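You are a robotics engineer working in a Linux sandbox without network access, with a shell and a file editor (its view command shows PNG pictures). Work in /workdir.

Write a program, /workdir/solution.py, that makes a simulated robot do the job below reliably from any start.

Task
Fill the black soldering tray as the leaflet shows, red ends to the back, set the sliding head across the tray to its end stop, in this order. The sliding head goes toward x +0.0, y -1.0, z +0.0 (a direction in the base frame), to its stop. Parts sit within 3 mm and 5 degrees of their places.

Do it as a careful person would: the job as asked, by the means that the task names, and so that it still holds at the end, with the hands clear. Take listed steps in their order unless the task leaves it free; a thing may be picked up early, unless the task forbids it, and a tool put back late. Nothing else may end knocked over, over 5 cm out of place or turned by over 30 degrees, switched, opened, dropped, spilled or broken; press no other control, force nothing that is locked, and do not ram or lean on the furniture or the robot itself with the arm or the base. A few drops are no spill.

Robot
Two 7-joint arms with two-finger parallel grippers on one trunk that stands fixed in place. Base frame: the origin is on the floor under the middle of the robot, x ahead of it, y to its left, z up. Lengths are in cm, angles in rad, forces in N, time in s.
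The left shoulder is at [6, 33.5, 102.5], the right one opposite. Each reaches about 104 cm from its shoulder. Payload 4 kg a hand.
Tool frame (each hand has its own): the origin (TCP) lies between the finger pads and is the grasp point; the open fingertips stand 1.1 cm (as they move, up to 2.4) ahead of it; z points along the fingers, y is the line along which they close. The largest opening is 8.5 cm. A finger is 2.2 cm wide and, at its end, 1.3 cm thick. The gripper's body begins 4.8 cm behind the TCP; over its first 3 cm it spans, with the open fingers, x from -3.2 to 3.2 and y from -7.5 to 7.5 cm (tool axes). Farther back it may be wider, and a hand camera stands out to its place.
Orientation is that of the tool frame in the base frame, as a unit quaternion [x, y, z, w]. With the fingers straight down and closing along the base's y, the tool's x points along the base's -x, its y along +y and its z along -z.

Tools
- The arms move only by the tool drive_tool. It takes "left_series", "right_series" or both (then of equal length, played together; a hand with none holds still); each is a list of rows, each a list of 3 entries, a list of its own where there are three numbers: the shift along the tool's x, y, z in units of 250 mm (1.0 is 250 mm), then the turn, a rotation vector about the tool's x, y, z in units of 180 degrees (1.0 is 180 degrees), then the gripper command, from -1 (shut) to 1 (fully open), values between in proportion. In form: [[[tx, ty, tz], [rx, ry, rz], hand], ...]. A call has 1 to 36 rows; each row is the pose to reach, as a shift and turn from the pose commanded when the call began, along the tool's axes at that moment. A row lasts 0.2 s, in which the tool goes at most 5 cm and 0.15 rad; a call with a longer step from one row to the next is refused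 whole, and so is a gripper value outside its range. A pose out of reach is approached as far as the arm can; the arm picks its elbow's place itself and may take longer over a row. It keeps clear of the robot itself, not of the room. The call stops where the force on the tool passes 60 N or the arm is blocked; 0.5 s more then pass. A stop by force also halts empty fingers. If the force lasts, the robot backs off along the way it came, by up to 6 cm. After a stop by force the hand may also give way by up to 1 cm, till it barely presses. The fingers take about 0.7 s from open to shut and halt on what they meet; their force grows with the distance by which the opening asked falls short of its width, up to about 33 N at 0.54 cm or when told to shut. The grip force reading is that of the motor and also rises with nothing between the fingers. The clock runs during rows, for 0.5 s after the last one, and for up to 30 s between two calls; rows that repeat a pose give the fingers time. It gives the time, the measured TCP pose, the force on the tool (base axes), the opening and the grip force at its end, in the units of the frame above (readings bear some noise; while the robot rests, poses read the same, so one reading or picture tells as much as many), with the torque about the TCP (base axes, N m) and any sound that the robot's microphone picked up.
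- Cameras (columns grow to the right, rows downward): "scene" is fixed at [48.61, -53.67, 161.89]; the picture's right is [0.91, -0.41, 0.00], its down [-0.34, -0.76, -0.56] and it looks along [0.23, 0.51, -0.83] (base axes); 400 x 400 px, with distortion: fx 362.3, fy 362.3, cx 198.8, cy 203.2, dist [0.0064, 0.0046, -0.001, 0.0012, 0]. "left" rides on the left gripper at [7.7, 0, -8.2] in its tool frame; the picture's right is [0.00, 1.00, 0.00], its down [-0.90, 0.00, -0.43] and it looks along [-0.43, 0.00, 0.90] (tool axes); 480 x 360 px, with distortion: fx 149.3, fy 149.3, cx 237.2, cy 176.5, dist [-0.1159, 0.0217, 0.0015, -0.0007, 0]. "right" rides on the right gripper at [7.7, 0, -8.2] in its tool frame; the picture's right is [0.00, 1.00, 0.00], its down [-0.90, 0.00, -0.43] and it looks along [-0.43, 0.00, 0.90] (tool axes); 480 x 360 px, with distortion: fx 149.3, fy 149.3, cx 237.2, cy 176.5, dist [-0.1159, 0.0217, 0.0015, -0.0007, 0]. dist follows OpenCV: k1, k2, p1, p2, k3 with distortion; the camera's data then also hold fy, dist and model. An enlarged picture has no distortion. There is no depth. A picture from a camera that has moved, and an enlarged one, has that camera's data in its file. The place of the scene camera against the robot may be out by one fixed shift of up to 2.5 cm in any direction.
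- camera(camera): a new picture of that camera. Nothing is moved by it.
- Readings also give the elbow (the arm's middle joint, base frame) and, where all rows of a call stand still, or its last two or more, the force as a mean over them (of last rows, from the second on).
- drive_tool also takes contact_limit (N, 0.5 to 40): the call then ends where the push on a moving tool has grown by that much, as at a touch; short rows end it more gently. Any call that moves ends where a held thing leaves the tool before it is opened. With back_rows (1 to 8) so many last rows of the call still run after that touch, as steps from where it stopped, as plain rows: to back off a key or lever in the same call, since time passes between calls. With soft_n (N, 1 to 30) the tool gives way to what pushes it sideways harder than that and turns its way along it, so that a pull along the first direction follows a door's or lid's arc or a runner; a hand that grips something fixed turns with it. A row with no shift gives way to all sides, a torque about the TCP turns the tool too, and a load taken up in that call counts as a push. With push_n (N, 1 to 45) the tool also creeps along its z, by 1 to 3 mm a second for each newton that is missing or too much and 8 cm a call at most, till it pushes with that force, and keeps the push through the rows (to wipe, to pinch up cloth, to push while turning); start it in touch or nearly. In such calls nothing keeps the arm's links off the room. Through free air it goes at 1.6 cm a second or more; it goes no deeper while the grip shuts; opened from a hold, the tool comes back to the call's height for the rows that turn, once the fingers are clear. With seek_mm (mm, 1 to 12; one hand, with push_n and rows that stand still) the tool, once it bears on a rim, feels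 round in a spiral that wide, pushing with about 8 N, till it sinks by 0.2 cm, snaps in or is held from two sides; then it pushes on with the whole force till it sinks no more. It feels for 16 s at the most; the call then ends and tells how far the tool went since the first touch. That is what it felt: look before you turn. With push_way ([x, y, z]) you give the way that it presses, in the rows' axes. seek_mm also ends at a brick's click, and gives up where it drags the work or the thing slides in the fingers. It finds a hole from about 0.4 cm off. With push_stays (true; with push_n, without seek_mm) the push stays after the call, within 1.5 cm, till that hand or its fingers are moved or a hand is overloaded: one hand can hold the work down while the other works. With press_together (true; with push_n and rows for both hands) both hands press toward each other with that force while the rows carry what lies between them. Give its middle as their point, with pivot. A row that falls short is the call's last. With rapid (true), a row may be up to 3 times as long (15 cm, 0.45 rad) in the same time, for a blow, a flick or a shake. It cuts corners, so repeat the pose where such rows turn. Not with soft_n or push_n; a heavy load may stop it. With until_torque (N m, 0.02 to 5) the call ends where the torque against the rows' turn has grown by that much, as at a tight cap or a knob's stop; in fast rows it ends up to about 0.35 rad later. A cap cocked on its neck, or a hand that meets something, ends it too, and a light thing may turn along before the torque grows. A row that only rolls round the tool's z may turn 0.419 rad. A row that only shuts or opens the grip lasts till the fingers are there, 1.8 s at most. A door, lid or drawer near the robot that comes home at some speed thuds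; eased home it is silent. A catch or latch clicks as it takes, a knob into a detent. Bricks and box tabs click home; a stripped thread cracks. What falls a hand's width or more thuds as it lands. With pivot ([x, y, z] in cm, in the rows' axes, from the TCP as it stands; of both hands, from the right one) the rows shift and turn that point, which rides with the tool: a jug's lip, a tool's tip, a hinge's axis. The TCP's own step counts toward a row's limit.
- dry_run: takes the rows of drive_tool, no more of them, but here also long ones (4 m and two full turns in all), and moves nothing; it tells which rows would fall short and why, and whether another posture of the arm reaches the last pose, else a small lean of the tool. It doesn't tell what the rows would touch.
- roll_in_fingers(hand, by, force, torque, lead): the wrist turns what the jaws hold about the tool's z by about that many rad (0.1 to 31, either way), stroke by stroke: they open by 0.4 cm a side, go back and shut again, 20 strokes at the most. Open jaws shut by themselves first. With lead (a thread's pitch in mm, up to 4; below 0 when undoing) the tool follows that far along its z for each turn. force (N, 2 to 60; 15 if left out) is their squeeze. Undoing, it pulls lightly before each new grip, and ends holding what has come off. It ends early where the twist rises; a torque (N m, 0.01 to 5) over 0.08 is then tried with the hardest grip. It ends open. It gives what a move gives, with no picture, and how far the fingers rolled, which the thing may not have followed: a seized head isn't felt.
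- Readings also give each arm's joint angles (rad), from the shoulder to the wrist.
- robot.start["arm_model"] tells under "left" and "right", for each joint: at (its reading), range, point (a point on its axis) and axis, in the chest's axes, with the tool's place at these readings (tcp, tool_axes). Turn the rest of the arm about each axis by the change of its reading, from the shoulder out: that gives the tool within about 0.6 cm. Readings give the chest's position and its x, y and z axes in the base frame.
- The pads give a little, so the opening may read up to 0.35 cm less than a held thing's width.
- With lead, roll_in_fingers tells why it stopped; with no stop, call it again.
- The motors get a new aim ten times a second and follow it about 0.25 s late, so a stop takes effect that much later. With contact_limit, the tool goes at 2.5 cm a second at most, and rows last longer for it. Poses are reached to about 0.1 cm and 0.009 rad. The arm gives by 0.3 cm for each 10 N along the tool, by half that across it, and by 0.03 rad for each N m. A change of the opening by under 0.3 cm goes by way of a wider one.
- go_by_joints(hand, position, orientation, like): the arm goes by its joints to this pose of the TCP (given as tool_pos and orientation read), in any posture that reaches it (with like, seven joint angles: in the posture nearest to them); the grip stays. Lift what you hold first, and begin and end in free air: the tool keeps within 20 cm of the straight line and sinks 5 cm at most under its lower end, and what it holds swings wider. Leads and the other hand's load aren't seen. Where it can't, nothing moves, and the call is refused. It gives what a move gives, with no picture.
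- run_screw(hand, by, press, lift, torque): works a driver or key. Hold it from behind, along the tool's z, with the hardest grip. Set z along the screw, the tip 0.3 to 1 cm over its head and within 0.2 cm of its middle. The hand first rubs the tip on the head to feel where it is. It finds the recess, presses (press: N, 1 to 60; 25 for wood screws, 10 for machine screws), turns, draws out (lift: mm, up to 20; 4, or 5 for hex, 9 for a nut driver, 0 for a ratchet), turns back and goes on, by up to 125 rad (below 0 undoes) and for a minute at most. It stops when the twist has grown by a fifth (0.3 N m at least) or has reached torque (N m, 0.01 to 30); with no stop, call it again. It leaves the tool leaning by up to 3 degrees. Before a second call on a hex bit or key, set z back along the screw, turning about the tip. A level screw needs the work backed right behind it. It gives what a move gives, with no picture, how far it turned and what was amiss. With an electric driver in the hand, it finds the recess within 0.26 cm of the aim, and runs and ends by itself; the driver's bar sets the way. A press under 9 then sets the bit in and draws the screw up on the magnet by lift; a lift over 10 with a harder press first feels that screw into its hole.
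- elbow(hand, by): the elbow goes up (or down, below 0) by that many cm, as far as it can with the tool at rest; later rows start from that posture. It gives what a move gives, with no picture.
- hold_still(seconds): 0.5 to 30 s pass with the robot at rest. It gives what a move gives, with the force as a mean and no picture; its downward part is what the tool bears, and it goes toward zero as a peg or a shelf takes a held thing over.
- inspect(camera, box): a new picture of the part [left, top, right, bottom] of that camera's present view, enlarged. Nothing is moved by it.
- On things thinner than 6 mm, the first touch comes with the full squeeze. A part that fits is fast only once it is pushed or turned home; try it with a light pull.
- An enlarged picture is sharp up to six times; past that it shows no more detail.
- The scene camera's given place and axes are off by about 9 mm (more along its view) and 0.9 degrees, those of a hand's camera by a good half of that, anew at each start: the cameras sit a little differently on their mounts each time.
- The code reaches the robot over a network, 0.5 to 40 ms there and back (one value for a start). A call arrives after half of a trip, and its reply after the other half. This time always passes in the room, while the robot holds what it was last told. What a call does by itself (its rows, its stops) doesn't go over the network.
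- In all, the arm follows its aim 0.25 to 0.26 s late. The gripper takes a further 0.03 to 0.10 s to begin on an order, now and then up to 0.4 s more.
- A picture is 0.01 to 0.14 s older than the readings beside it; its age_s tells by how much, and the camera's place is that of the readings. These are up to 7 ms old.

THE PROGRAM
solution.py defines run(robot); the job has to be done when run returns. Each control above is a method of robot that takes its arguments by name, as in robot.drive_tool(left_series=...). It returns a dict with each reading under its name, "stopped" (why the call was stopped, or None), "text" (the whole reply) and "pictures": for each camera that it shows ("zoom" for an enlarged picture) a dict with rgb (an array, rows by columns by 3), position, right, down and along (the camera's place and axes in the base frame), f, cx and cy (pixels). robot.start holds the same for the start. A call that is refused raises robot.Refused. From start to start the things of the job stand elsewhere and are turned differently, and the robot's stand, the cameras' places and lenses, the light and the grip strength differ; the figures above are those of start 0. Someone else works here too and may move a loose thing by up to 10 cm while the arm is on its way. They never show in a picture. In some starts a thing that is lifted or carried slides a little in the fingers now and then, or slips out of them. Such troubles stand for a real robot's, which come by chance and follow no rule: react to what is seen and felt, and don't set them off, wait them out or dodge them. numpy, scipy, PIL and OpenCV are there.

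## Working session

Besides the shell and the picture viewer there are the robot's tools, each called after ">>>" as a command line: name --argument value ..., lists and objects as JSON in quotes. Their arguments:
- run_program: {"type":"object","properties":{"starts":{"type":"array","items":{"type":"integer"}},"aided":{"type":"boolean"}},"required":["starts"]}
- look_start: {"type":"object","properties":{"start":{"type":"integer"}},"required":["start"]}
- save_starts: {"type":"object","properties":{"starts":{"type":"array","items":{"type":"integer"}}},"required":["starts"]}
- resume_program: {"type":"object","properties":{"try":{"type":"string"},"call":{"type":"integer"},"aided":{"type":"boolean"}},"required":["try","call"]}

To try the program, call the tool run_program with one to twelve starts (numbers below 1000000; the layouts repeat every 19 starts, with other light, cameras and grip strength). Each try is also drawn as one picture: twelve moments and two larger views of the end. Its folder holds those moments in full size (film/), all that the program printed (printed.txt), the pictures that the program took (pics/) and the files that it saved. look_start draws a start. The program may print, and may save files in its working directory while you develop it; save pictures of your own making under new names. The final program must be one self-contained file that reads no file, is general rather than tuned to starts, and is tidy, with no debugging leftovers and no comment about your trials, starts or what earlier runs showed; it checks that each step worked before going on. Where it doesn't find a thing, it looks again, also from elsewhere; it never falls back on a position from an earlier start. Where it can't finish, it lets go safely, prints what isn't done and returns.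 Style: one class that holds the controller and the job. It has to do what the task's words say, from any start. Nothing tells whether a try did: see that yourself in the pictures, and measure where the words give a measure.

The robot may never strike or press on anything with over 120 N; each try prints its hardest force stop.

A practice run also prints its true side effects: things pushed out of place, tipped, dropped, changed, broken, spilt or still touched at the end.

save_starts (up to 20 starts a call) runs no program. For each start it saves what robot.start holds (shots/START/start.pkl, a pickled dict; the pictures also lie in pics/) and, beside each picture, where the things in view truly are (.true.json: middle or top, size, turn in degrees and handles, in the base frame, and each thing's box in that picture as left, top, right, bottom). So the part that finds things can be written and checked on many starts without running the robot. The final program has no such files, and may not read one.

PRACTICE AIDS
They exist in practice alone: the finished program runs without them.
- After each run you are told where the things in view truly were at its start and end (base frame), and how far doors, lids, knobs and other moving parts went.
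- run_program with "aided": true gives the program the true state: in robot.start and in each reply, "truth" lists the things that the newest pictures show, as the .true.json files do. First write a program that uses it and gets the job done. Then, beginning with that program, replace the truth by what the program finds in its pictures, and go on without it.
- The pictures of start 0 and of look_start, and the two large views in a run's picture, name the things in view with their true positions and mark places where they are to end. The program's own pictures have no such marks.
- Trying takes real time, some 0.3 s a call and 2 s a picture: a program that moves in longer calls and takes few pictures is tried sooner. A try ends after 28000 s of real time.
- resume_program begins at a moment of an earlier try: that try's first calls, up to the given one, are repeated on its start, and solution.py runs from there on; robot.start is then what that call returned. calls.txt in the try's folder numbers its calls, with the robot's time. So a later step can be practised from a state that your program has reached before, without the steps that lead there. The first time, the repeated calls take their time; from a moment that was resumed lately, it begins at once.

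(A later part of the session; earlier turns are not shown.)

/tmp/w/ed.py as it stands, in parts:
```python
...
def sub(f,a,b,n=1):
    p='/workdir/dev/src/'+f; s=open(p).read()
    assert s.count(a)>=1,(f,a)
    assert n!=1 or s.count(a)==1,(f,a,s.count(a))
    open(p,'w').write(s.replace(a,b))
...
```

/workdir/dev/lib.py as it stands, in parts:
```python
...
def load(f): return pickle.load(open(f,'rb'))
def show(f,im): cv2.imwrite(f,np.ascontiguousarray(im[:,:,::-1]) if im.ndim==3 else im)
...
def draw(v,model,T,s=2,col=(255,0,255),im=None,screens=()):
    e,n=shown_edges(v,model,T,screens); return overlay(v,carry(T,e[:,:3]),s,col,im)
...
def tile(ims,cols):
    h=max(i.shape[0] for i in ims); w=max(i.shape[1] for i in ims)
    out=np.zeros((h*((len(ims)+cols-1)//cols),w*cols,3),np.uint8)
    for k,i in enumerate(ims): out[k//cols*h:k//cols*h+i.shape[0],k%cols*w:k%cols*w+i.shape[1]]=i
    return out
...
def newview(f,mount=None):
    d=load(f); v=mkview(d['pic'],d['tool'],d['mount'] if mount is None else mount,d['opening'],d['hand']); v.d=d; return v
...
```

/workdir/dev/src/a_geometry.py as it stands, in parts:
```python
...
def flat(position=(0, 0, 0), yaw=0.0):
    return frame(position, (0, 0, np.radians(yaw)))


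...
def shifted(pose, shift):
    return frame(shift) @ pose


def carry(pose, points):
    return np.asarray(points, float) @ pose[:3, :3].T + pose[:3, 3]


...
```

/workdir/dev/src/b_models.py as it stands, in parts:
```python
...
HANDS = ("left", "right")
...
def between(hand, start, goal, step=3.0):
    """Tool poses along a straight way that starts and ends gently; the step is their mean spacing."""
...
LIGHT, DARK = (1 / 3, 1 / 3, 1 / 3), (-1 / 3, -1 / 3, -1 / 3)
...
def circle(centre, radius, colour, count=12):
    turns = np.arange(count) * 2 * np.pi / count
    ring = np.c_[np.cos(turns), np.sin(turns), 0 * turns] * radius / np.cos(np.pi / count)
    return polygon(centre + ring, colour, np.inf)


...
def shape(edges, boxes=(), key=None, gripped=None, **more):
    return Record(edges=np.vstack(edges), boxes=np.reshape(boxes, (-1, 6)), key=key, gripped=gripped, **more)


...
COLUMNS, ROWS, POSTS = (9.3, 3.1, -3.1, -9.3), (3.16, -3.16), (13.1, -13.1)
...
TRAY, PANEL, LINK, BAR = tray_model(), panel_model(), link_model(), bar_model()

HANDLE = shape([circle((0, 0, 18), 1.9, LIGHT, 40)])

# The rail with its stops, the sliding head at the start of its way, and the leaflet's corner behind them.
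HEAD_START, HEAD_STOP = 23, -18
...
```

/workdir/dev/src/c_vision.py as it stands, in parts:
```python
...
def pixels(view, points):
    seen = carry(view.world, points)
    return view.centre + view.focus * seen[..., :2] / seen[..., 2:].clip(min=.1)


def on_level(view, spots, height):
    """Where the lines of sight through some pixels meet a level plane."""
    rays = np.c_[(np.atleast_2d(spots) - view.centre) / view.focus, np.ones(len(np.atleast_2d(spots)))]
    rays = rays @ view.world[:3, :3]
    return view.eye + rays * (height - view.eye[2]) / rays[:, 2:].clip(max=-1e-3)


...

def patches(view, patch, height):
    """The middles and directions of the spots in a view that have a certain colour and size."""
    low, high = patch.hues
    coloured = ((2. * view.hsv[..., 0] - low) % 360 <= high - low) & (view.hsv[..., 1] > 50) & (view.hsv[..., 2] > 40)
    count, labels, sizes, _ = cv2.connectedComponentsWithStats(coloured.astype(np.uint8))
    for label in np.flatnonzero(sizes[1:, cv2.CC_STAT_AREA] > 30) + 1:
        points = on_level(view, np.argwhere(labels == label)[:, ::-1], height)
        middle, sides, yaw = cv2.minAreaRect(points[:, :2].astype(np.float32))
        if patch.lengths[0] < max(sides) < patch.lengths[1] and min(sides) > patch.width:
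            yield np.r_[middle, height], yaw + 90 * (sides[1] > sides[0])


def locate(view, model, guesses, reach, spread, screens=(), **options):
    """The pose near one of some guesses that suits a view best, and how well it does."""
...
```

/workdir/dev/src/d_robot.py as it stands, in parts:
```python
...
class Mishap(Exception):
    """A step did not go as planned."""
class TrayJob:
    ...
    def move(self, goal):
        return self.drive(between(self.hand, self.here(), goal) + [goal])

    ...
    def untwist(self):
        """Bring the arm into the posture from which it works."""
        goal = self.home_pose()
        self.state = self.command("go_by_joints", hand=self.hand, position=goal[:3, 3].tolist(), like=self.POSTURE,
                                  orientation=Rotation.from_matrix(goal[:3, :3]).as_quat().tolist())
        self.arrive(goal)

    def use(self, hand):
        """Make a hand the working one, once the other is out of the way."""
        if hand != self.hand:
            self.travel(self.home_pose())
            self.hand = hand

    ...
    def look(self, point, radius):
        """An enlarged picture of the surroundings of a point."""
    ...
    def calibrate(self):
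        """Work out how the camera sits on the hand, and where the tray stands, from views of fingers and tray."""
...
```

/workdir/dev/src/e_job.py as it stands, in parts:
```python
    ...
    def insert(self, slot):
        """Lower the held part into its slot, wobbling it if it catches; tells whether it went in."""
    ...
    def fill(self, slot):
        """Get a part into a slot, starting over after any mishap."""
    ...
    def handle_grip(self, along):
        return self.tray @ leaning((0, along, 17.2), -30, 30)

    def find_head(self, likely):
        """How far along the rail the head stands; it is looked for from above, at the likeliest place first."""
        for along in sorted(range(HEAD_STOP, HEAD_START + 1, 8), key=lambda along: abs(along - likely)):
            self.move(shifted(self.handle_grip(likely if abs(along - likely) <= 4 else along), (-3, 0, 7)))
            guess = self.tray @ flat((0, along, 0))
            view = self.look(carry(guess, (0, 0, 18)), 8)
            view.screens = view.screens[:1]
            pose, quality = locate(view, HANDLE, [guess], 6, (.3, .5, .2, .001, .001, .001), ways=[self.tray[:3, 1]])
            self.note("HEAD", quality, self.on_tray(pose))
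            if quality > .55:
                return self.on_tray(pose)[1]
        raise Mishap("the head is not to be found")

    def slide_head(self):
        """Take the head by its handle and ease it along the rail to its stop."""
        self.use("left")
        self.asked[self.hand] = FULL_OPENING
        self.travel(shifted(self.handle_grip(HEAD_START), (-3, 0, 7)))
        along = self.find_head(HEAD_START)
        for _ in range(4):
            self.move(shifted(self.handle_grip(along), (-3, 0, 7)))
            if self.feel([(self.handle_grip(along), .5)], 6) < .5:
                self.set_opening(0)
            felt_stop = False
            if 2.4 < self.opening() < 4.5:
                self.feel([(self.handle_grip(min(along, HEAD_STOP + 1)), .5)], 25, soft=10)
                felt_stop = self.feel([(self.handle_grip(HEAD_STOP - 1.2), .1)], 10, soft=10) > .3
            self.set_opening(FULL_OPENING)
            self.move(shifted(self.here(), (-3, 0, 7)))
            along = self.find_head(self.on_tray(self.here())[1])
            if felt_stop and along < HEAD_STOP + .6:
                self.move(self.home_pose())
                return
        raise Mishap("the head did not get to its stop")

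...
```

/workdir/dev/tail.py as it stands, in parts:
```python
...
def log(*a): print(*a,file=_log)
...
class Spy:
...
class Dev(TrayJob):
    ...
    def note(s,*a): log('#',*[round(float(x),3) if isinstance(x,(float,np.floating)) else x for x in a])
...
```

View /tmp/w/o.png

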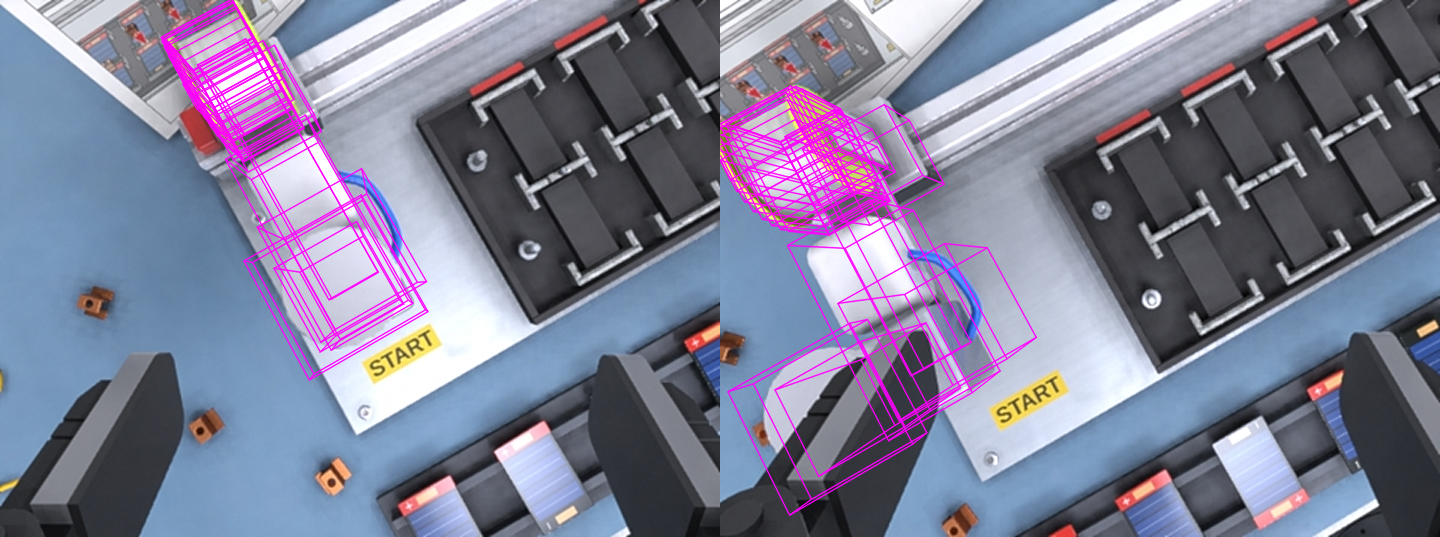

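```bash
cd /workdir; cat > /tmp/w/e1.py <<'E'
import sys; sys.path.insert(0,'/tmp/w')
from ed import *
sub('b_models.py','''HANDLE = shape([circle((0, 0, 18), 1.9, LIGHT, 40)])

''','')
between('e_job.py','    def find_head(','    def slide_head(','''    def find_head(self, likely):
        """How far along the rail the head stands, going by its yellow spool; the likeliest place is tried first."""
        for along in [likely, *range(HEAD_START, HEAD_STOP - 1, -8)]:
            self.move(shifted(self.handle_grip(along), (-3, 0, 7)))
            view = self.look(carry(self.tray, (10, along, 11)), 12)
            points = carry(inv(self.tray), on_level(view, coloured(view, (58, 90), 70), self.tray[2, 3] + 12.5))
            places = points[(abs(points[:, 0] - 10.2) < 3) & (abs(points[:, 1] - along) < 9), 1]
            if len(places) > 100:
                low, high = np.percentile(places, (3, 97))
                self.note("HEAD", len(places), low, high)
                if 2.3 < high - low < 5:
                    return (low + high) / 2
        raise Mishap("the head is not to be found")

''')
sub('c_vision.py','''def patches(view, patch, height):
    """The middles and directions of the spots in a view that have a certain colour and size."""
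    low, high = patch.hues
    coloured = ((2. * view.hsv[..., 0] - low) % 360 <= high - low) & (view.hsv[..., 1] > 50) & (view.hsv[..., 2] > 40)
    count, labels, sizes, _ = cv2.connectedComponentsWithStats(coloured.astype(np.uint8))
''','''def coloured(view, hues, saturation):
    """Which pixels of a view lie within some range of hues."""
    hue, vividness, brightness = np.moveaxis(view.hsv, 2, 0)
    return ((2. * hue - hues[0]) % 360 <= hues[1] - hues[0]) & (vividness > saturation) & (brightness > 40)


def patches(view, patch, height):
    """The middles and directions of the spots in a view that have a certain colour and size."""
    _, labels, sizes, _ = cv2.connectedComponentsWithStats(coloured(view, patch.hues, 50).astype(np.uint8))
''')
sub('e_job.py','''            points = carry(inv(self.tray), on_level(view, coloured(view, (58, 90), 70), self.tray[2, 3] + 12.5))
''','''            spots = np.argwhere(coloured(view, (58, 90), 70))[:, ::-1]
            points = carry(inv(self.tray), on_level(view, spots, self.tray[2, 3] + 12.5))
''')
E
python3 /tmp/w/e1.py
cat > dev/t_x.py <<'E'
def run(robot):
    j=Dev(Spy(robot))
    for j.hand in HANDS: j.untwist()
    for hand in HANDS[::-1]:
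        j.use(hand); j.calibrate()
    try:
        for s in j.slots[12:]: j.fill(s)
        j.slide_head()
    except Mishap as e: log('NOT DONE',e)
E
dev/build.sh t_x.py
```

```text
1317 solution.py
```

>>> run_program --starts '[6]' --aided true

```text
start 6: the program ran to its end; ended at 294 s after 133 calls; force stops 0; side effects: none; picture: runs/026_start6/film.png
truly, at the start (base frame, cm): red-ended solar panel middle [55.1, 23.9, 75.5], turned 179.0 degrees; red-ended solar panel middle [55.0, 17.2, 75.5], turned -179.0 degrees; red-ended solar panel middle [54.9, 10.5, 75.5], turned 0.0 degrees; red-ended solar panel middle [54.8, 3.8, 75.5], turned 178.0 degrees; red-ended solar panel middle [54.7, -2.9, 75.5], turned -2.0 degrees; red-ended solar panel middle [54.6, -9.6, 75.5], turned 179.0 degrees; red-ended solar panel middle [54.5, -16.3, 75.5], turned 177.0 degrees; red-ended solar panel middle [54.5, -23.0, 75.5], turned -1.0 degrees; copper link middle [61.0, 28.5, 74.7], turned 9.0 degrees; copper link middle [67.6, 34.0, 74.7], turned 6.0 degrees; copper link middle [71.9, 36.0, 74.7], turned 1.0 degrees; hold-down bar middle [73.8, -29.8, 74.6], turned 1.0 degrees; hold-down bar middle [67.7, -39.2, 74.6], turned -3.0 degrees; sliding head middle [76.1, 21.0, 85.6], slid to 0.0 (shut 0.0, open 41.0); long panel board middle [54.8, 0.4, 74.7], turned -91.0 degrees; red test lead middle [59.5, 47.8, 74.3]
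truly, at the end (base frame, cm): red-ended solar panel middle [55.1, 23.9, 75.5], turned 179.0 degrees; red-ended solar panel middle [55.0, 17.2, 75.5], turned -179.0 degrees; red-ended solar panel middle [54.9, 10.5, 75.5], turned 0.0 degrees; red-ended solar panel middle [54.8, 3.8, 75.5], turned 178.0 degrees; red-ended solar panel middle [54.7, -2.9, 75.5], turned -2.0 degrees; red-ended solar panel middle [54.6, -9.6, 75.5], turned 179.0 degrees; red-ended solar panel middle [54.5, -16.3, 75.5], turned 177.0 degrees; red-ended solar panel middle [54.5, -23.0, 75.5], turned -1.0 degrees; copper link middle [61.0, 28.5, 74.7], turned 9.0 degrees; copper link middle [67.6, 34.0, 74.7], turned 6.0 degrees; copper link middle [71.9, 36.0, 74.7], turned 1.0 degrees; copper link middle [77.8, 36.4, 74.7], turned 45.0 degrees; hold-down bar middle [73.7, -1.9, 76.8], turned 90.0 degrees; hold-down bar middle [67.4, -2.1, 76.8], turned -90.0 degrees; sliding head middle [76.1, 21.0, 85.6], slid to 0.0 (shut 0.0, open 41.0); long panel board middle [54.8, 0.4, 74.7], turned -91.0 degrees
truly, parts that move: sliding head slides from 0 (shut) to 410 (open) mm: 0 at the start, 0 to 0 on the way, 0 at the end
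```

```bash
cd /workdir; sed -n '/FILL 12/,$p' runs/026_start6/log.txt | cut -c1-230 | tail -130
```

```text
  [66] t=150.9 drive r n=1 p=[65.5, -34.73, 77.05] F=[0.3, 0.3, 0.4] w=1.85 g=0.1 q=[0.2, 1.0, 0.3, 1.3, -0.1, 0.9, -1.5]  
  [67] t=153.0 drive r n=8 p=[65.49, -34.8, 80.96] F=[-0.2, 0.0, -0.4] w=1.85 g=0.0 q=[0.2, 0.9, 0.3, 1.2, -0.1, 1.0, -1.5] {'contact_limit': 12, 'soft_n': 30} 
  [68] t=158.2 drive r n=23 p=[65.37, -33.83, 97.57] F=[-0.2, 0.0, -0.3] w=8.53 g=0.0 q=[-0.1, 0.5, -0.2, 1.5, 0.1, 0.8, -0.1]  
  [69] look 25 survey right [ 70.6 -33.9  73.9] r=21.4
  [70] look 26 notice right [ 65.6 -32.5  75.2] r=17.1
# identify bar 0.968 [ 65.506 -32.738  74.837   0.105   0.045   1.57 ]
# PLAN right bar [ 65.472 -32.728  74.575] cost 8.863 room 0.9 att [ -8.   5. -89.] 1.4 2.6 [ 0.4   -0.161  4.178]
  [71] t=163.8 drive r n=24 p=[66.1, -32.71, 81.1] F=[0.4, 0.0, -0.4] w=2.56 g=0.0 q=[0.2, 1.0, 0.3, 1.1, -0.1, 1.2, -1.5]  
  [72] look 27 sight right [ 65.5 -32.7  74.6] r=14.8
   truth n bar [65.5, -32.6, 75.0] -90.0 2
# sight 1.0 [-0.1    0.001  0.466 -0.     0.006 -0.   ]
  [73] t=168.0 drive r n=18 p=[65.79, -32.66, 76.77] F=[0.0, 0.6, -0.1] w=2.56 g=0.0 q=[0.2, 1.0, 0.3, 1.1, -0.1, 1.1, -1.5] {'contact_limit': 4, 'soft_n': 30} 
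  [74] t=168.9 drive r n=1 p=[65.61, -32.51, 76.88] F=[0.4, -0.4, 0.1] w=1.38 g=22.7 q=[0.2, 1.0, 0.3, 1.1, -0.1, 1.1, -1.5]  
  [75] t=171.3 drive r n=9 p=[66.06, -32.6, 80.97] F=[0.0, 0.7, -1.3] w=1.38 g=22.1 q=[0.2, 1.0, 0.3, 1.1, -0.1, 1.2, -1.5] {'contact_limit': 12, 'soft_n': 30} 
  [76] t=174.3 drive r n=12 p=[67.37, -1.77, 83.0] F=[0.0, -0.3, -0.9] w=1.38 g=22.6 q=[0.6, 1.3, 0.3, 0.4, -0.2, 1.6, -2.0]  
  [77] t=175.2 drive r n=2 p=[67.41, -1.87, 82.3] F=[0.5, 0.2, -0.8] w=1.38 g=23.1 q=[0.6, 1.3, 0.3, 0.4, -0.2, 1.6, -2.0] {'contact_limit': 4, 'soft_n': 30} 
  [78] look 28 look_at_slot right [67.4 -7.9 79.1] r=11.8
   truth n bar [67.4, -1.9, 80.6] -90.0 0
# local tray 0.917 [-0.042  0.009  0.051  0.    -0.     0.   ]
# hold 0.938 [ 0.274 -0.021  0.28   0.     0.035 -0.   ] [-0.369 -0.021  1.888]
  [79] t=178.6 drive r n=27 p=[67.25, -1.98, 80.23] F=[-0.1, 1.7, -1.0] w=1.38 g=22.2 q=[0.6, 1.2, 0.3, 0.5, -0.2, 1.5, -2.0] {'contact_limit': 5, 'soft_n': 30} stopped in row 14 (right hand): the force on the tool changed by as m
# INSERT bar wobble 0 left 1.681
  [80] t=179.9 drive r n=4 p=[67.32, -2.11, 82.19] F=[0.2, 0.1, -1.8] w=1.38 g=22.9 q=[0.6, 1.2, 0.3, 0.5, -0.2, 1.5, -2.0] {'contact_limit': 12, 'soft_n': 30} 
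  [81] t=180.7 drive r n=1 p=[67.37, -1.99, 81.95] F=[-0.6, -0.3, -1.5] w=1.38 g=23.0 q=[0.6, 1.2, 0.3, 0.5, -0.2, 1.5, -2.0] {'contact_limit': 4, 'soft_n': 30} 
  [82] look 29 look_at_slot right [67.4 -7.9 79.1] r=11.8
   truth n bar [67.4, -2.1, 80.3] -90.0 0
# local tray 0.887 [ 0.011 -0.096  0.115  0.    -0.    -0.001]
# hold 0.958 [ 0.012  0.004  0.204 -0.     0.016 -0.002] [-0.353 -0.018  1.684]
  [83] t=188.6 drive r n=36 p=[67.3, -2.01, 79.0] F=[-0.1, 2.0, -0.8] w=1.38 g=22.8 q=[0.6, 1.2, 0.3, 0.6, -0.2, 1.4, -2.0] {'contact_limit': 8, 'soft_n': 30} 
  [84] t=190.7 drive r n=8 p=[67.41, -2.08, 78.61] F=[-2.0, 3.3, 3.3] w=1.38 g=22.9 q=[0.6, 1.3, 0.3, 0.5, -0.2, 1.4, -2.0] {'contact_limit': 8, 'soft_n': 30} 
# INSERT bar wobble 0.1 left 0.041
  [85] t=192.8 drive r n=1 p=[67.39, -2.02, 78.5] F=[-0.3, -0.9, 0.6] w=1.92 g=0.2 q=[0.6, 1.3, 0.3, 0.5, -0.2, 1.4, -2.0]  
  [86] t=194.9 drive r n=8 p=[67.41, -2.07, 82.43] F=[-0.3, 0.3, 0.9] w=1.95 g=0.0 q=[0.6, 1.2, 0.3, 0.5, -0.2, 1.5, -2.0] {'contact_limit': 12, 'soft_n': 30} 
  [87] look 30 look_at_slot right [67.4 -7.9 75.7] r=11.8
   truth n bar [67.4, -2.1, 76.8] -90.0 0
# local tray 0.929 [-0.018 -0.118  0.003  0.    -0.    -0.001]
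# SEATED bar 0.418 0.67 [ 0.505 -0.019  0.095 -0.001  0.023 -0.   ]
  [88] t=200.2 drive r n=23 p=[62.25, -1.92, 97.74] F=[-0.6, -0.6, 0.6] w=8.53 g=0.1 q=[0.6, 0.6, 0.1, 1.2, 0.2, 1.0, -0.7]  
  [89] look 31 look_at_slot right [67.4 -7.9 75.7] r=11.8
   truth n bar [67.4, -2.1, 76.8] -90.0 0
# local tray 0.993 [-0.146 -0.2   -0.093 -0.     0.    -0.001]
# SEATED bar 0.343 0.269 [ 0.241 -0.069  0.017  0.03   0.003 -0.001]
  [90] t=204.4 drive r n=17 p=[64.73, -6.38, 97.48] F=[-1.1, 0.3, -0.7] w=8.53 g=0.0 q=[0.1, 0.7, -0.4, 1.2, 0.1, 1.0, 0.6]  
  [91] look 32 look_at_slot right [67.4  4.1 75.7] r=11.8
   truth n bar [67.4, -2.1, 76.8] -90.0 0
# local tray 0.941 [-0.061 -0.095  0.092 -0.    -0.     0.   ]
# SEATED bar 0.87 0.414 [-0.247 -0.046  0.069 -0.002 -0.018  0.   ]
  [92] t=209.9 drive r n=24 p=[66.22, -7.36, 97.63] F=[0.7, 0.9, -1.1] w=8.53 g=0.1 q=[0.6, 0.8, 0.2, 1.0, 0.2, 1.2, -1.1]  
  [93] look 33 survey right [70.6 -9.9 73.9] r=21.4
  [94] look 34 notice right [67.1 -5.  75.2] r=17.1
# identify bar 0.378 [67.227 -4.973 76.131 -0.007 -0.009  1.57 ]
  [95] t=213.2 drive r n=13 p=[46.12, -34.88, 104.91] F=[0.8, 0.1, -0.4] w=8.53 g=0.1 q=[0.1, 0.1, 0.1, 1.7, -0.0, 1.1, 0.1]  
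  [96] t=216.6 drive l n=14 p=[66.11, 3.29, 97.26] F=[-0.1, 0.5, 0.0] w=8.53 g=0.1 q=[0.7, 0.8, 0.2, 0.9, 0.2, 1.3, -1.1]  
  [97] look 35 survey left [70.5  6.1 73.9] r=21.4
  [98] look 36 notice left [67.1  1.2 75.2] r=17.1
# identify bar 0.377 [67.237  1.322 76.162 -0.03  -0.018  1.573]
  [99] t=218.5 drive l n=6 p=[52.13, 3.25, 97.8] F=[-0.1, 0.5, 0.4] w=8.53 g=0.0 q=[0.9, 0.5, 0.2, 1.4, 0.2, 1.1, -1.3]  
  [100] look 37 survey left [56.5  6.1 73.9] r=21.4
  [101] look 38 notice left [74.5 -1.3 75.2] r=17.1
# identify bar 0.382 [73.791 -1.15  76.413  0.058  0.042  1.574]
  [102] look 39 notice left [67.9 -2.2 75.2] r=17.1
# identify bar 0.721 [67.4   -1.877 76.519 -0.002 -0.015  1.573]
# PLAN right bar [67.4   -1.877 76.519] cost 6.874 room 0.484 att [40. -0. 90.] 1.4 2.6 [-0.045 -0.036  4.2  ]
  [103] t=225.2 drive l n=12 p=[46.03, 34.95, 105.11] F=[0.0, -0.8, 0.6] w=8.53 g=0.0 q=[0.1, 0.1, 0.2, 1.8, -0.0, 1.1, 0.1]  
  [104] t=231.2 drive r n=27 p=[67.39, -2.59, 82.83] F=[0.0, 1.7, -0.3] w=2.63 g=0.1 q=[-0.1, 1.1, -0.5, 1.1, -0.3, 0.9, 1.6]  
  [105] look 40 sight right [67.4 -1.9 76.5] r=14.8
   truth n bar [67.4, -2.1, 76.8] -90.0 0
# sight 0.832 [-0.536  0.014  0.515  0.     0.001 -0.001]
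# PLAN left bar [67.382 -2.417 77.029] cost 4.272 room 0.723 att [-20.  -1. -90.] 1.4 2.6 [-0.042 -0.031  4.2  ]
  [106] t=239.6 drive r n=27 p=[45.99, -34.98, 104.88] F=[-0.4, 0.0, -0.1] w=2.63 g=0.1 q=[0.1, 0.1, 0.1, 1.8, -0.0, 1.1, 0.1]  
  [107] t=244.8 drive l n=23 p=[67.32, -2.05, 83.39] F=[0.2, -0.3, 0.4] w=2.59 g=0.0 q=[0.3, 1.1, -0.3, 0.9, -0.0, 1.1, 1.2]  
  [108] look 41 sight left [67.4 -2.4 77. ] r=14.8
   truth n bar [67.4, -2.1, 76.8] -90.0 0
# sight 0.917 [ 0.786 -0.079  0.384 -0.    -0.003 -0.002]
# PLAN left bar [67.457 -1.633 77.419] cost 2.582 room 0.784 att [ -9.  -1. -90.] 1.4 2.6 [-0.044 -0.044  4.2  ]
  [109] t=246.8 drive l n=3 p=[67.15, -1.54, 83.8] F=[0.0, -0.8, 0.1] w=2.59 g=0.0 q=[0.4, 1.1, -0.2, 0.7, 0.1, 1.2, 1.1]  
  [110] look 42 sight left [67.5 -1.6 77.4] r=14.8
   truth n bar [67.4, -2.1, 76.8] -90.0 0
# sight 0.921 [-1.247 -0.054  0.005  0.     0.005  0.003]
# PLAN left bar [67.509 -2.88  77.412] cost 2.105 room 0.9 att [-15.  -1. -90.] 1.4 2.6 [-0.044 -0.022  4.2  ]
  [111] t=248.9 drive l n=3 p=[67.31, -2.86, 83.78] F=[-0.1, -1.1, 0.0] w=2.59 g=0.0 q=[0.3, 1.1, -0.3, 0.8, 0.0, 1.2, 1.1]  
  [112] look 43 sight left [67.5 -2.9 77.4] r=14.8
   truth n bar [67.4, -2.1, 76.8] -90.0 0
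# sight 0.887 [ 1.226  0.042  0.078 -0.001 -0.002 -0.006]
# PLAN left bar [67.465 -1.654 77.496] cost 2.005 room 0.857 att [-10.  -1. -90.] 1.4 2.6 [-0.047 -0.029  4.2  ]
  [113] t=250.7 drive l n=3 p=[67.35, -1.48, 84.03] F=[0.3, 0.2, 0.9] w=2.59 g=0.1 q=[0.4, 1.1, -0.2, 0.7, 0.1, 1.2, 1.1]  
  [114] look 44 sight left [67.5 -1.7 77.5] r=14.8
   truth n bar [67.4, -2.1, 76.8] -90.0 0
# sight 0.97 [-1.335  0.03  -0.026  0.001  0.002  0.004]
# PLAN left bar [67.429 -2.989 77.46 ] cost 1.782 room 0.9 att [-10.  -1. -90.] 1.4 2.6 [-0.044 -0.02   4.2  ]
  [115] t=252.2 drive l n=2 p=[67.3, -2.84, 83.89] F=[-0.6, -1.0, 0.0] w=2.59 g=0.0 q=[0.4, 1.1, -0.2, 0.7, 0.1, 1.3, 1.1]  
  [116] look 45 sight left [67.4 -3.  77.5] r=14.8
   truth n bar [67.4, -2.1, 76.8] -90.0 0
# sight 0.946 [ 0.999  0.012  0.085 -0.    -0.005  0.003]
# PLAN left bar [67.417 -1.99  77.55 ] cost 1.664 room 0.9 att [ -9.  -1. -90.] 1.4 2.6 [-0.044 -0.042  4.2  ]
  [117] t=253.7 drive l n=2 p=[67.37, -1.79, 83.94] F=[-0.3, 0.5, -0.6] w=2.59 g=0.2 q=[0.4, 1.1, -0.2, 0.7, 0.1, 1.3, 1.1]  
  [118] look 46 sight left [67.4 -2.  77.5] r=14.8
   truth n bar [67.4, -2.1, 76.8] -90.0 0
# sight 0.951 [-1.115  0.002 -0.02   0.    -0.002 -0.005]
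# PLAN left bar [67.418 -3.105 77.519] cost 1.8 room 0.9 att [ -9.  -1. -90.] 1.4 2.6 [-0.044 -0.049  4.199]
  [119] t=255.3 drive l n=2 p=[67.31, -2.92, 83.95] F=[0.5, 0.6, -0.8] w=2.59 g=0.1 q=[0.4, 1.1, -0.2, 0.7, 0.1, 1.3, 1.1]  
  [120] look 47 sight left [67.4 -3.1 77.5] r=14.8
   truth n bar [67.4, -2.1, 76.8] -90.0 0
# sight 0.892 [-1.    -0.061  0.062 -0.    -0.003  0.004]
# PLAN left bar [67.476 -4.106 77.569] cost 5.837 room 0.571 att [-34.  -1. -90.] 1.4 2.6 [-0.044 -0.062  4.199]
  [121] t=259.7 drive l n=6 p=[67.31, -3.37, 84.0] F=[0.0, -0.7, -0.3] w=2.59 g=0.2 q=[0.1, 1.1, -0.5, 1.0, -0.2, 0.9, 1.4]  
  [122] look 48 sight left [67.5 -4.1 77.6] r=14.8
   truth n bar [67.4, -2.1, 76.8] -90.0 0
# sight 0.346 [ 0.8    0.053  0.059 -0.     0.002 -0.003]
# MISHAP a bar is not where it was
  [123] t=265.6 drive l n=26 p=[45.97, 35.03, 104.99] F=[0.5, -0.9, -0.5] w=2.59 g=0.1 q=[-0.0, 0.1, 0.0, 1.7, -0.0, 1.1, 0.1]  
  [124] t=269.3 drive r n=16 p=[68.06, -5.24, 97.54] F=[-0.4, 0.6, 0.1] w=8.5 g=0.1 q=[0.6, 1.0, 0.3, 0.4, 0.1, 1.7, -1.5]  
  [125] look 49 survey right [70.6 -9.9 73.9] r=21.4
  [126] look 50 notice right [74.  -2.9 75.2] r=17.1
# identify bar 0.426 [73.881 -3.555 76.158  0.006 -0.014  1.571]
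  [127] look 51 notice right [67.2 -2.2 75.2] r=17.1
# identify bar 0.926 [67.39  -2.232 76.55   0.015  0.013  1.569]
# PLAN left bar [67.39  -2.232 76.55 ] cost 7.018 room 0.433 att [-30.   1. -90.] 1.4 2.6 [ 0.076 -0.005  4.199]
  [128] t=275.8 drive r n=16 p=[46.03, -35.01, 104.93] F=[1.1, -0.2, 0.2] w=8.5 g=0.1 q=[0.0, 0.1, 0.1, 1.8, -0.0, 1.1, 0.1]  
  [129] t=281.4 drive l n=25 p=[67.52, -1.52, 83.12] F=[0.2, -0.5, -0.5] w=2.59 g=0.1 q=[0.1, 1.1, -0.5, 1.0, -0.1, 1.0, 1.3]  
  [130] look 52 sight left [67.4 -2.2 76.5] r=14.8
   truth n bar [67.4, -2.1, 76.8] -90.0 0
# sight 0.828 [ 0.498  0.055  0.603 -0.     0.005  0.001]
# PLAN right bar [67.347 -1.735 77.154] cost 3.472 room 0.895 att [35.  1. 90.] 1.4 2.6 [0.074 0.016 4.199]
  [131] t=288.6 drive l n=25 p=[45.9, 35.12, 104.99] F=[-0.5, 0.6, 0.2] w=2.59 g=0.1 q=[-0.0, 0.1, 0.0, 1.7, -0.0, 1.1, 0.1]  
  [132] t=294.4 drive r n=26 p=[67.47, -2.57, 83.65] F=[-0.1, 0.1, 0.0] w=2.6 g=0.0 q=[0.0, 1.1, -0.5, 1.1, -0.2, 1.0, 1.5]  
  [133] look 53 sight right [67.3 -1.7 77.2] r=14.8
   truth n bar [67.4, -2.1, 76.8] -90.0 0
# sight 0.934 [-0.667 -0.132  0.215 -0.     0.002  0.001]
NOT DONE a bar would not go into its place
```

```bash
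cd /workdir; sed -n '/FILL 12/,/\[67\]/p' runs/026_start6/log.txt | cut -c1-200 | sed 's/ q=\[[^]]*\]//' 
```

```text
# FILL 12 bar call 25 t 72.3
  [26] t=76.3 drive l n=15 p=[45.9, 35.13, 105.03] F=[-0.3, 0.3, -0.7] w=8.53 g=0.0  
  [27] t=78.5 drive r n=8 p=[65.27, -34.01, 97.47] F=[-0.6, 0.0, -0.2] w=8.51 g=0.0  
  [28] look 12 survey right [ 70.6 -33.9  73.9] r=21.4
  [29] look 13 notice right [ 74.  -29.7  75.2] r=17.1
# identify bar 0.91 [ 73.852 -29.651  74.422   0.091  -0.03    0.015]
  [30] look 14 notice right [ 67.9 -39.1  75.2] r=17.1
# identify bar 0.921 [ 67.811 -39.156  74.55   -0.024  -0.069   3.088]
# PLAN right bar [ 73.846 -29.657  74.471] cost 9.673 room 0.9 att [  5. -17.   0.] 1.4 2.6 [-0.124 -0.383  4.181]
  [31] t=81.2 drive r n=8 p=[73.09, -30.07, 81.0] F=[0.5, -0.6, -0.3] w=2.64 g=0.0  
  [32] look 15 sight right [ 73.8 -29.7  74.5] r=14.8
   truth n bar [73.8, -29.8, 74.6] 1.0 0
# sight 1.0 [-0.503 -0.134  0.094 -0.    -0.003  0.003]
  [33] t=85.4 drive r n=18 p=[72.65, -29.9, 76.87] F=[-1.3, -1.2, -0.1] w=2.64 g=0.0 {'contact_limit': 4, 'soft_n': 30} 
  [34] t=86.3 drive r n=1 p=[72.66, -29.92, 76.91] F=[0.0, -0.4, 0.8] w=1.39 g=22.9  
  [35] t=88.6 drive r n=9 p=[72.63, -30.38, 81.04] F=[1.1, 0.0, -1.4] w=1.39 g=23.4 {'contact_limit': 12, 'soft_n': 30} 
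  [36] t=95.4 drive r n=28 p=[73.56, -2.37, 83.43] F=[0.5, 0.6, -1.5] w=1.39 g=22.5  
  [37] t=96.3 drive r n=2 p=[73.57, -2.38, 82.52] F=[0.6, 0.5, -0.8] w=1.39 g=22.8 {'contact_limit': 4, 'soft_n': 30} 
  [38] look 16 look_at_slot right [73.7  4.1 79.1] r=11.8
   truth n bar [73.6, -1.3, 80.2] 90.0 2
# local tray 0.995 [ 0.057 -0.16  -0.034 -0.    -0.     0.001]
# hold 0.953 [ 0.264  0.023  0.068  0.     0.017 -0.002] [ 0.091 -0.023  2.307]
  [39] t=99.4 drive r n=27 p=[73.84, -2.77, 81.02] F=[1.3, 0.1, 0.8] w=1.39 g=22.7 {'contact_limit': 5, 'soft_n': 30} stopped in row 12 (right hand): the force o
# INSERT bar wobble 0 left 2.284
  [40] t=100.5 drive r n=3 p=[73.81, -2.76, 82.2] F=[0.2, -0.3, -0.1] w=1.39 g=22.6 {'contact_limit': 12, 'soft_n': 30} 
  [41] t=101.3 drive r n=1 p=[73.6, -2.52, 82.25] F=[0.1, 0.4, -1.5] w=1.39 g=22.8 {'contact_limit': 4, 'soft_n': 30} 
  [42] look 17 look_at_slot right [73.7  4.1 79.1] r=11.8
   truth n bar [73.6, -1.5, 80.0] 90.0 1
# local tray 0.994 [ 0.063 -0.135  0.137  0.    -0.    -0.003]
# hold 0.991 [ 0.077 -0.004  0.06   0.     0.004  0.001] [ 0.182 -0.018  2.271]
  [43] t=109.2 drive r n=36 p=[73.69, -2.94, 79.33] F=[-0.4, -2.6, -0.5] w=1.39 g=23.3 {'contact_limit': 8, 'soft_n': 30} 
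  [44] t=111.3 drive r n=8 p=[73.67, -2.99, 79.16] F=[-2.8, -2.7, 4.3] w=1.39 g=22.7 {'contact_limit': 8, 'soft_n': 30} 
# INSERT bar wobble 0.1 left 0.063
  [45] t=113.1 drive r n=1 p=[73.66, -2.99, 79.17] F=[0.1, -0.2, -0.5] w=1.85 g=0.0  
  [46] t=115.2 drive r n=8 p=[73.71, -3.06, 83.03] F=[-0.4, 0.5, 0.1] w=1.85 g=0.1 {'contact_limit': 12, 'soft_n': 30} 
  [47] look 18 look_at_slot right [73.7  4.1 75.7] r=11.8
   truth n bar [73.7, -1.9, 76.8] 90.0 0
# local tray 0.959 [-0.065 -0.073 -0.074 -0.    -0.    -0.001]
# SEATED bar 0.381 0.718 [-0.567 -0.052  0.084  0.    -0.023 -0.001]
  [48] t=120.7 drive r n=24 p=[68.62, -1.96, 97.57] F=[0.6, -0.3, -0.2] w=8.53 g=0.0  
  [49] look 19 look_at_slot right [73.7 -7.9 75.7] r=11.8
   truth n bar [73.7, -1.9, 76.8] 90.0 0
# local tray 0.938 [ 0.026 -0.07  -0.017  0.    -0.    -0.   ]
# SEATED bar 0.871 0.154 [ 0.122 -0.04   0.023  0.024  0.003 -0.001]
# FILL 13 bar call 49 t 120.7
# PLAN right bar [ 67.808 -39.163  74.503] cost 9.693 room 0.9 att [  2. -11.  -3.] 1.4 2.6 [-0.07  -0.187  4.195]
  [50] t=124.6 drive r n=15 p=[67.48, -39.47, 81.11] F=[0.3, 0.2, 0.5] w=2.56 g=0.1  
  [51] look 20 sight right [ 67.8 -39.2  74.5] r=14.8
   truth n bar [67.7, -39.2, 74.6] -3.0 0
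# sight 1.0 [-1.009  0.105  0.014  0.    -0.004 -0.005]
# PLAN right bar [ 68.801 -39.319  74.497] cost 9.698 room 0.9 att [  2. -11.  -4.] 1.4 2.6 [-0.053 -0.188  4.195]
  [52] t=125.8 drive r n=2 p=[68.44, -39.44, 80.87] F=[0.3, -0.2, 0.0] w=2.56 g=0.0  
  [53] look 21 sight right [ 68.8 -39.3  74.5] r=14.8
   truth n bar [67.7, -39.2, 74.6] -3.0 0
# sight 1.0 [-0.998 -0.04   0.008 -0.    -0.     0.004]
# PLAN right bar [ 69.794 -39.337  74.494] cost 9.702 room 0.9 att [  2. -11.  -3.] 1.4 2.6 [-0.052 -0.188  4.195]
  [54] t=127.0 drive r n=2 p=[69.36, -39.55, 81.13] F=[0.1, -1.2, -0.5] w=2.56 g=0.1  
  [55] look 22 sight right [ 69.8 -39.3  74.5] r=14.8
   truth n bar [67.7, -39.2, 74.6] -3.0 0
# sight 1.0 [-0.699 -0.012 -0.053  0.    -0.     0.003]
# PLAN right bar [ 70.502 -39.363  74.477] cost 9.707 room 0.9 att [  2. -11.  -3.] 1.4 2.6 [-0.051 -0.188  4.195]
  [56] t=128.2 drive r n=2 p=[70.06, -39.57, 80.94] F=[0.3, 0.2, 0.7] w=2.56 g=0.1  
  [57] look 23 sight right [ 70.5 -39.4  74.5] r=14.8
   truth n bar [67.7, -39.2, 74.6] -3.0 0
# sight 0.981 [ 0.505 -0.011  0.029 -0.    -0.    -0.005]
  [58] t=132.4 drive r n=18 p=[69.69, -39.4, 76.85] F=[0.3, 0.4, -0.4] w=2.56 g=0.0 {'contact_limit': 4, 'soft_n': 30} 
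  [59] t=133.3 drive r n=1 p=[69.66, -39.44, 76.86] F=[0.0, -1.4, 1.6] w=1.38 g=23.1  
  [60] t=135.7 drive r n=9 p=[69.68, -39.59, 81.05] F=[-0.1, 0.4, -1.2] w=1.38 g=22.9 {'contact_limit': 12, 'soft_n': 30} 
  [61] t=140.5 drive r n=21 p=[67.47, -1.64, 83.13] F=[-0.5, -0.2, -0.7] w=1.38 g=22.3  
  [62] t=141.4 drive r n=2 p=[67.38, -1.54, 82.31] F=[-0.4, -0.1, -1.9] w=1.38 g=22.7 {'contact_limit': 4, 'soft_n': 30} 
  [63] look 24 look_at_slot right [67.4 -7.9 79.1] r=11.8
   truth n bar [67.3, 0.4, 80.1] -90.0 2
# local tray 0.91 [ 0.024 -0.068  0.148  0.    -0.    -0.006]
# hold 0.35 [ 0.299 -0.017  0.133  0.     0.005 -0.003] [-0.39  -0.017  2.056]
# wide hold 0.337 [ 0.6   -0.015  0.179  0.     0.015 -0.002]
# ASIDE [ 65.585 -34.929  74.487] tilt 0.0 att [-10.  -0. -90.]
  [64] t=145.0 drive r n=13 p=[65.39, -34.66, 81.15] F=[-0.2, 0.6, -0.8] w=1.38 g=23.0  
  [65] t=149.7 drive r n=27 p=[65.5, -34.73, 77.05] F=[0.2, -0.6, 0.1] w=1.38 g=22.9 {'contact_limit': 3, 'soft_n': 30} stopped in row 21 (right hand): the forc
  [66] t=150.9 drive r n=1 p=[65.5, -34.73, 77.05] F=[0.3, 0.3, 0.4] w=1.85 g=0.1  
  [67] t=153.0 drive r n=8 p=[65.49, -34.8, 80.96] F=[-0.2, 0.0, -0.4] w=1.85 g=0.0 {'contact_limit': 12, 'soft_n': 30} 
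```

```bash
cd /workdir; cat > /tmp/w/b1.py <<'E'
exec(open('/workdir/dev/lib.py').read())
ims=[]
for k in (15,16,17,28,30,31):
    v=newview(f'/workdir/runs/026_start6/v{k:03d}.pkl'); T=v.d['tray']; print(k,v.d['who'],v.d['who2'])
    ims.append(cv2.resize(v.rgb,None,fx=1.3,fy=1.3))
show('/tmp/w/o.png',tile(ims,3))
E
python3 /tmp/w/b1.py
```

```text
15 sight pick
16 look_at_slot line_up
17 look_at_slot line_up
28 look_at_slot line_up
30 look_at_slot looks_seated
31 look_at_slot looks_seated
```

View /tmp/w/o.png

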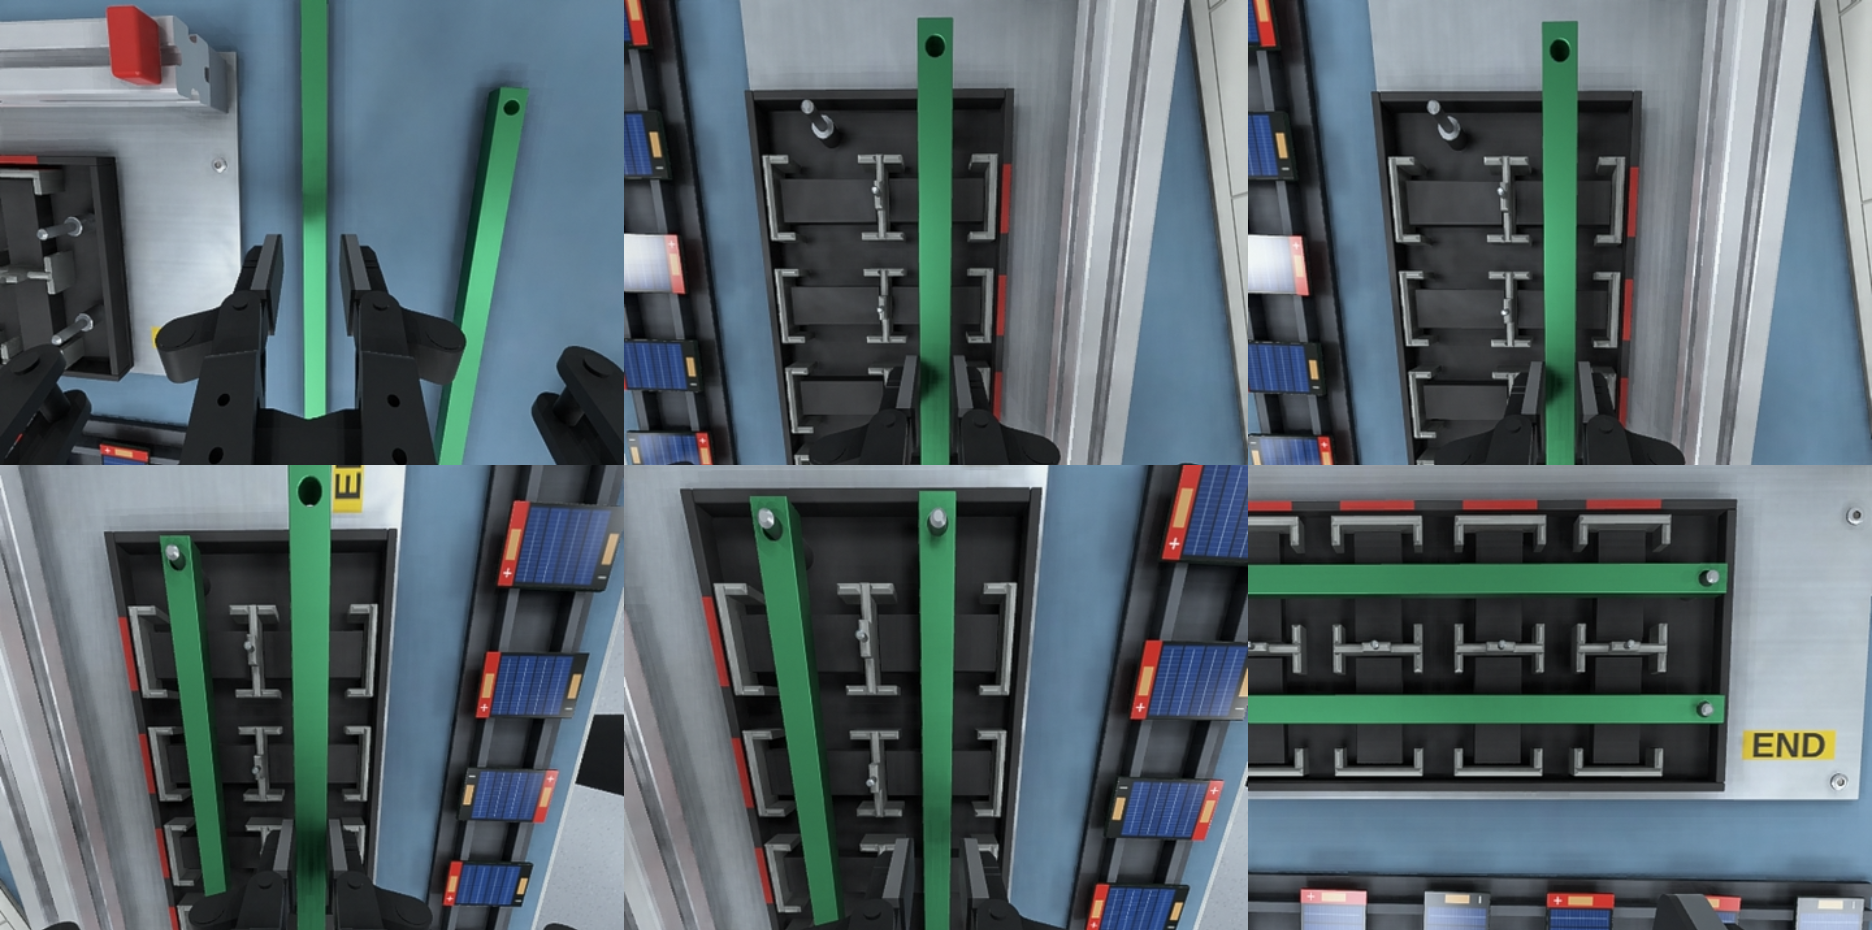

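```bash
cd /workdir; python3 - <<'E'
import json,glob
f=sorted(glob.glob('/workdir/shots/6/pics/*scene*.true.json'))[0]
for t in json.load(open(f)) if isinstance(json.load(open(f)),list) else json.load(open(f)).get('things',[]):
    if 'bar' in t['name'] or 'head' in t['name']: print(t)
E
cat > /tmp/w/b1.py <<'E'
exec(open('/workdir/dev/lib.py').read())
ims=[]
for k,x in ((30,-3.16),(31,-3.16),(32,-3.16),(18,3.16)):
    v=newview(f'/workdir/runs/026_start6/v{k:03d}.pkl'); T=v.d['tray']
    P=flat((x,0,.43),90)
    T,q=locate(v,TRAY,[T],.4,(.3,.3,.2,.0005,.0005,.02),[(T@flat((xx,0,.43),90),BAR.bounds[None]) for xx in ROWS])
    s=5
    im=draw(v,BAR,T@P,s)
    ends=pixels(v,carry(T@P,[(13,0,.6),(-13,0,.6)]))
    e=[e for e in ends if 0<e[0]<480 and 0<e[1]<350][0]*s
    a,b=int(max(0,e[0]-250)),int(max(0,e[1]-200))
    ims.append(im[b:b+400,a:a+450])
show('/tmp/w/o.png',tile(ims,4))
E
python3 /tmp/w/b1.py
```

```text
{'name': 'hold-down bar', 'centre': [73.8, -29.8, 74.6], 'size': [28.2, 1.4, 1.2], 'yaw': 1.0, 'tilt': 0, 'foot_top_z': [74.0, 75.2], 'box': [231, 273, 350, 318]}
{'name': 'hold-down bar', 'centre': [67.7, -39.2, 74.6], 'size': [28.2, 1.4, 1.2], 'yaw': -3.0, 'tilt': 0, 'foot_top_z': [74.0, 75.2], 'box': [219, 317, 359, 365]}
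{'name': 'sliding head', 'centre': [76.1, 21.0, 85.6], 'handles': [[70.5, 21.0, 91.2]], 'moves': 'slides', 'axis': [0.0, -1.0, 0.0], 'now': 0.0, 'shut_open': [0.0, 41.0], 'box': [191, 114, 244, 166]}
```

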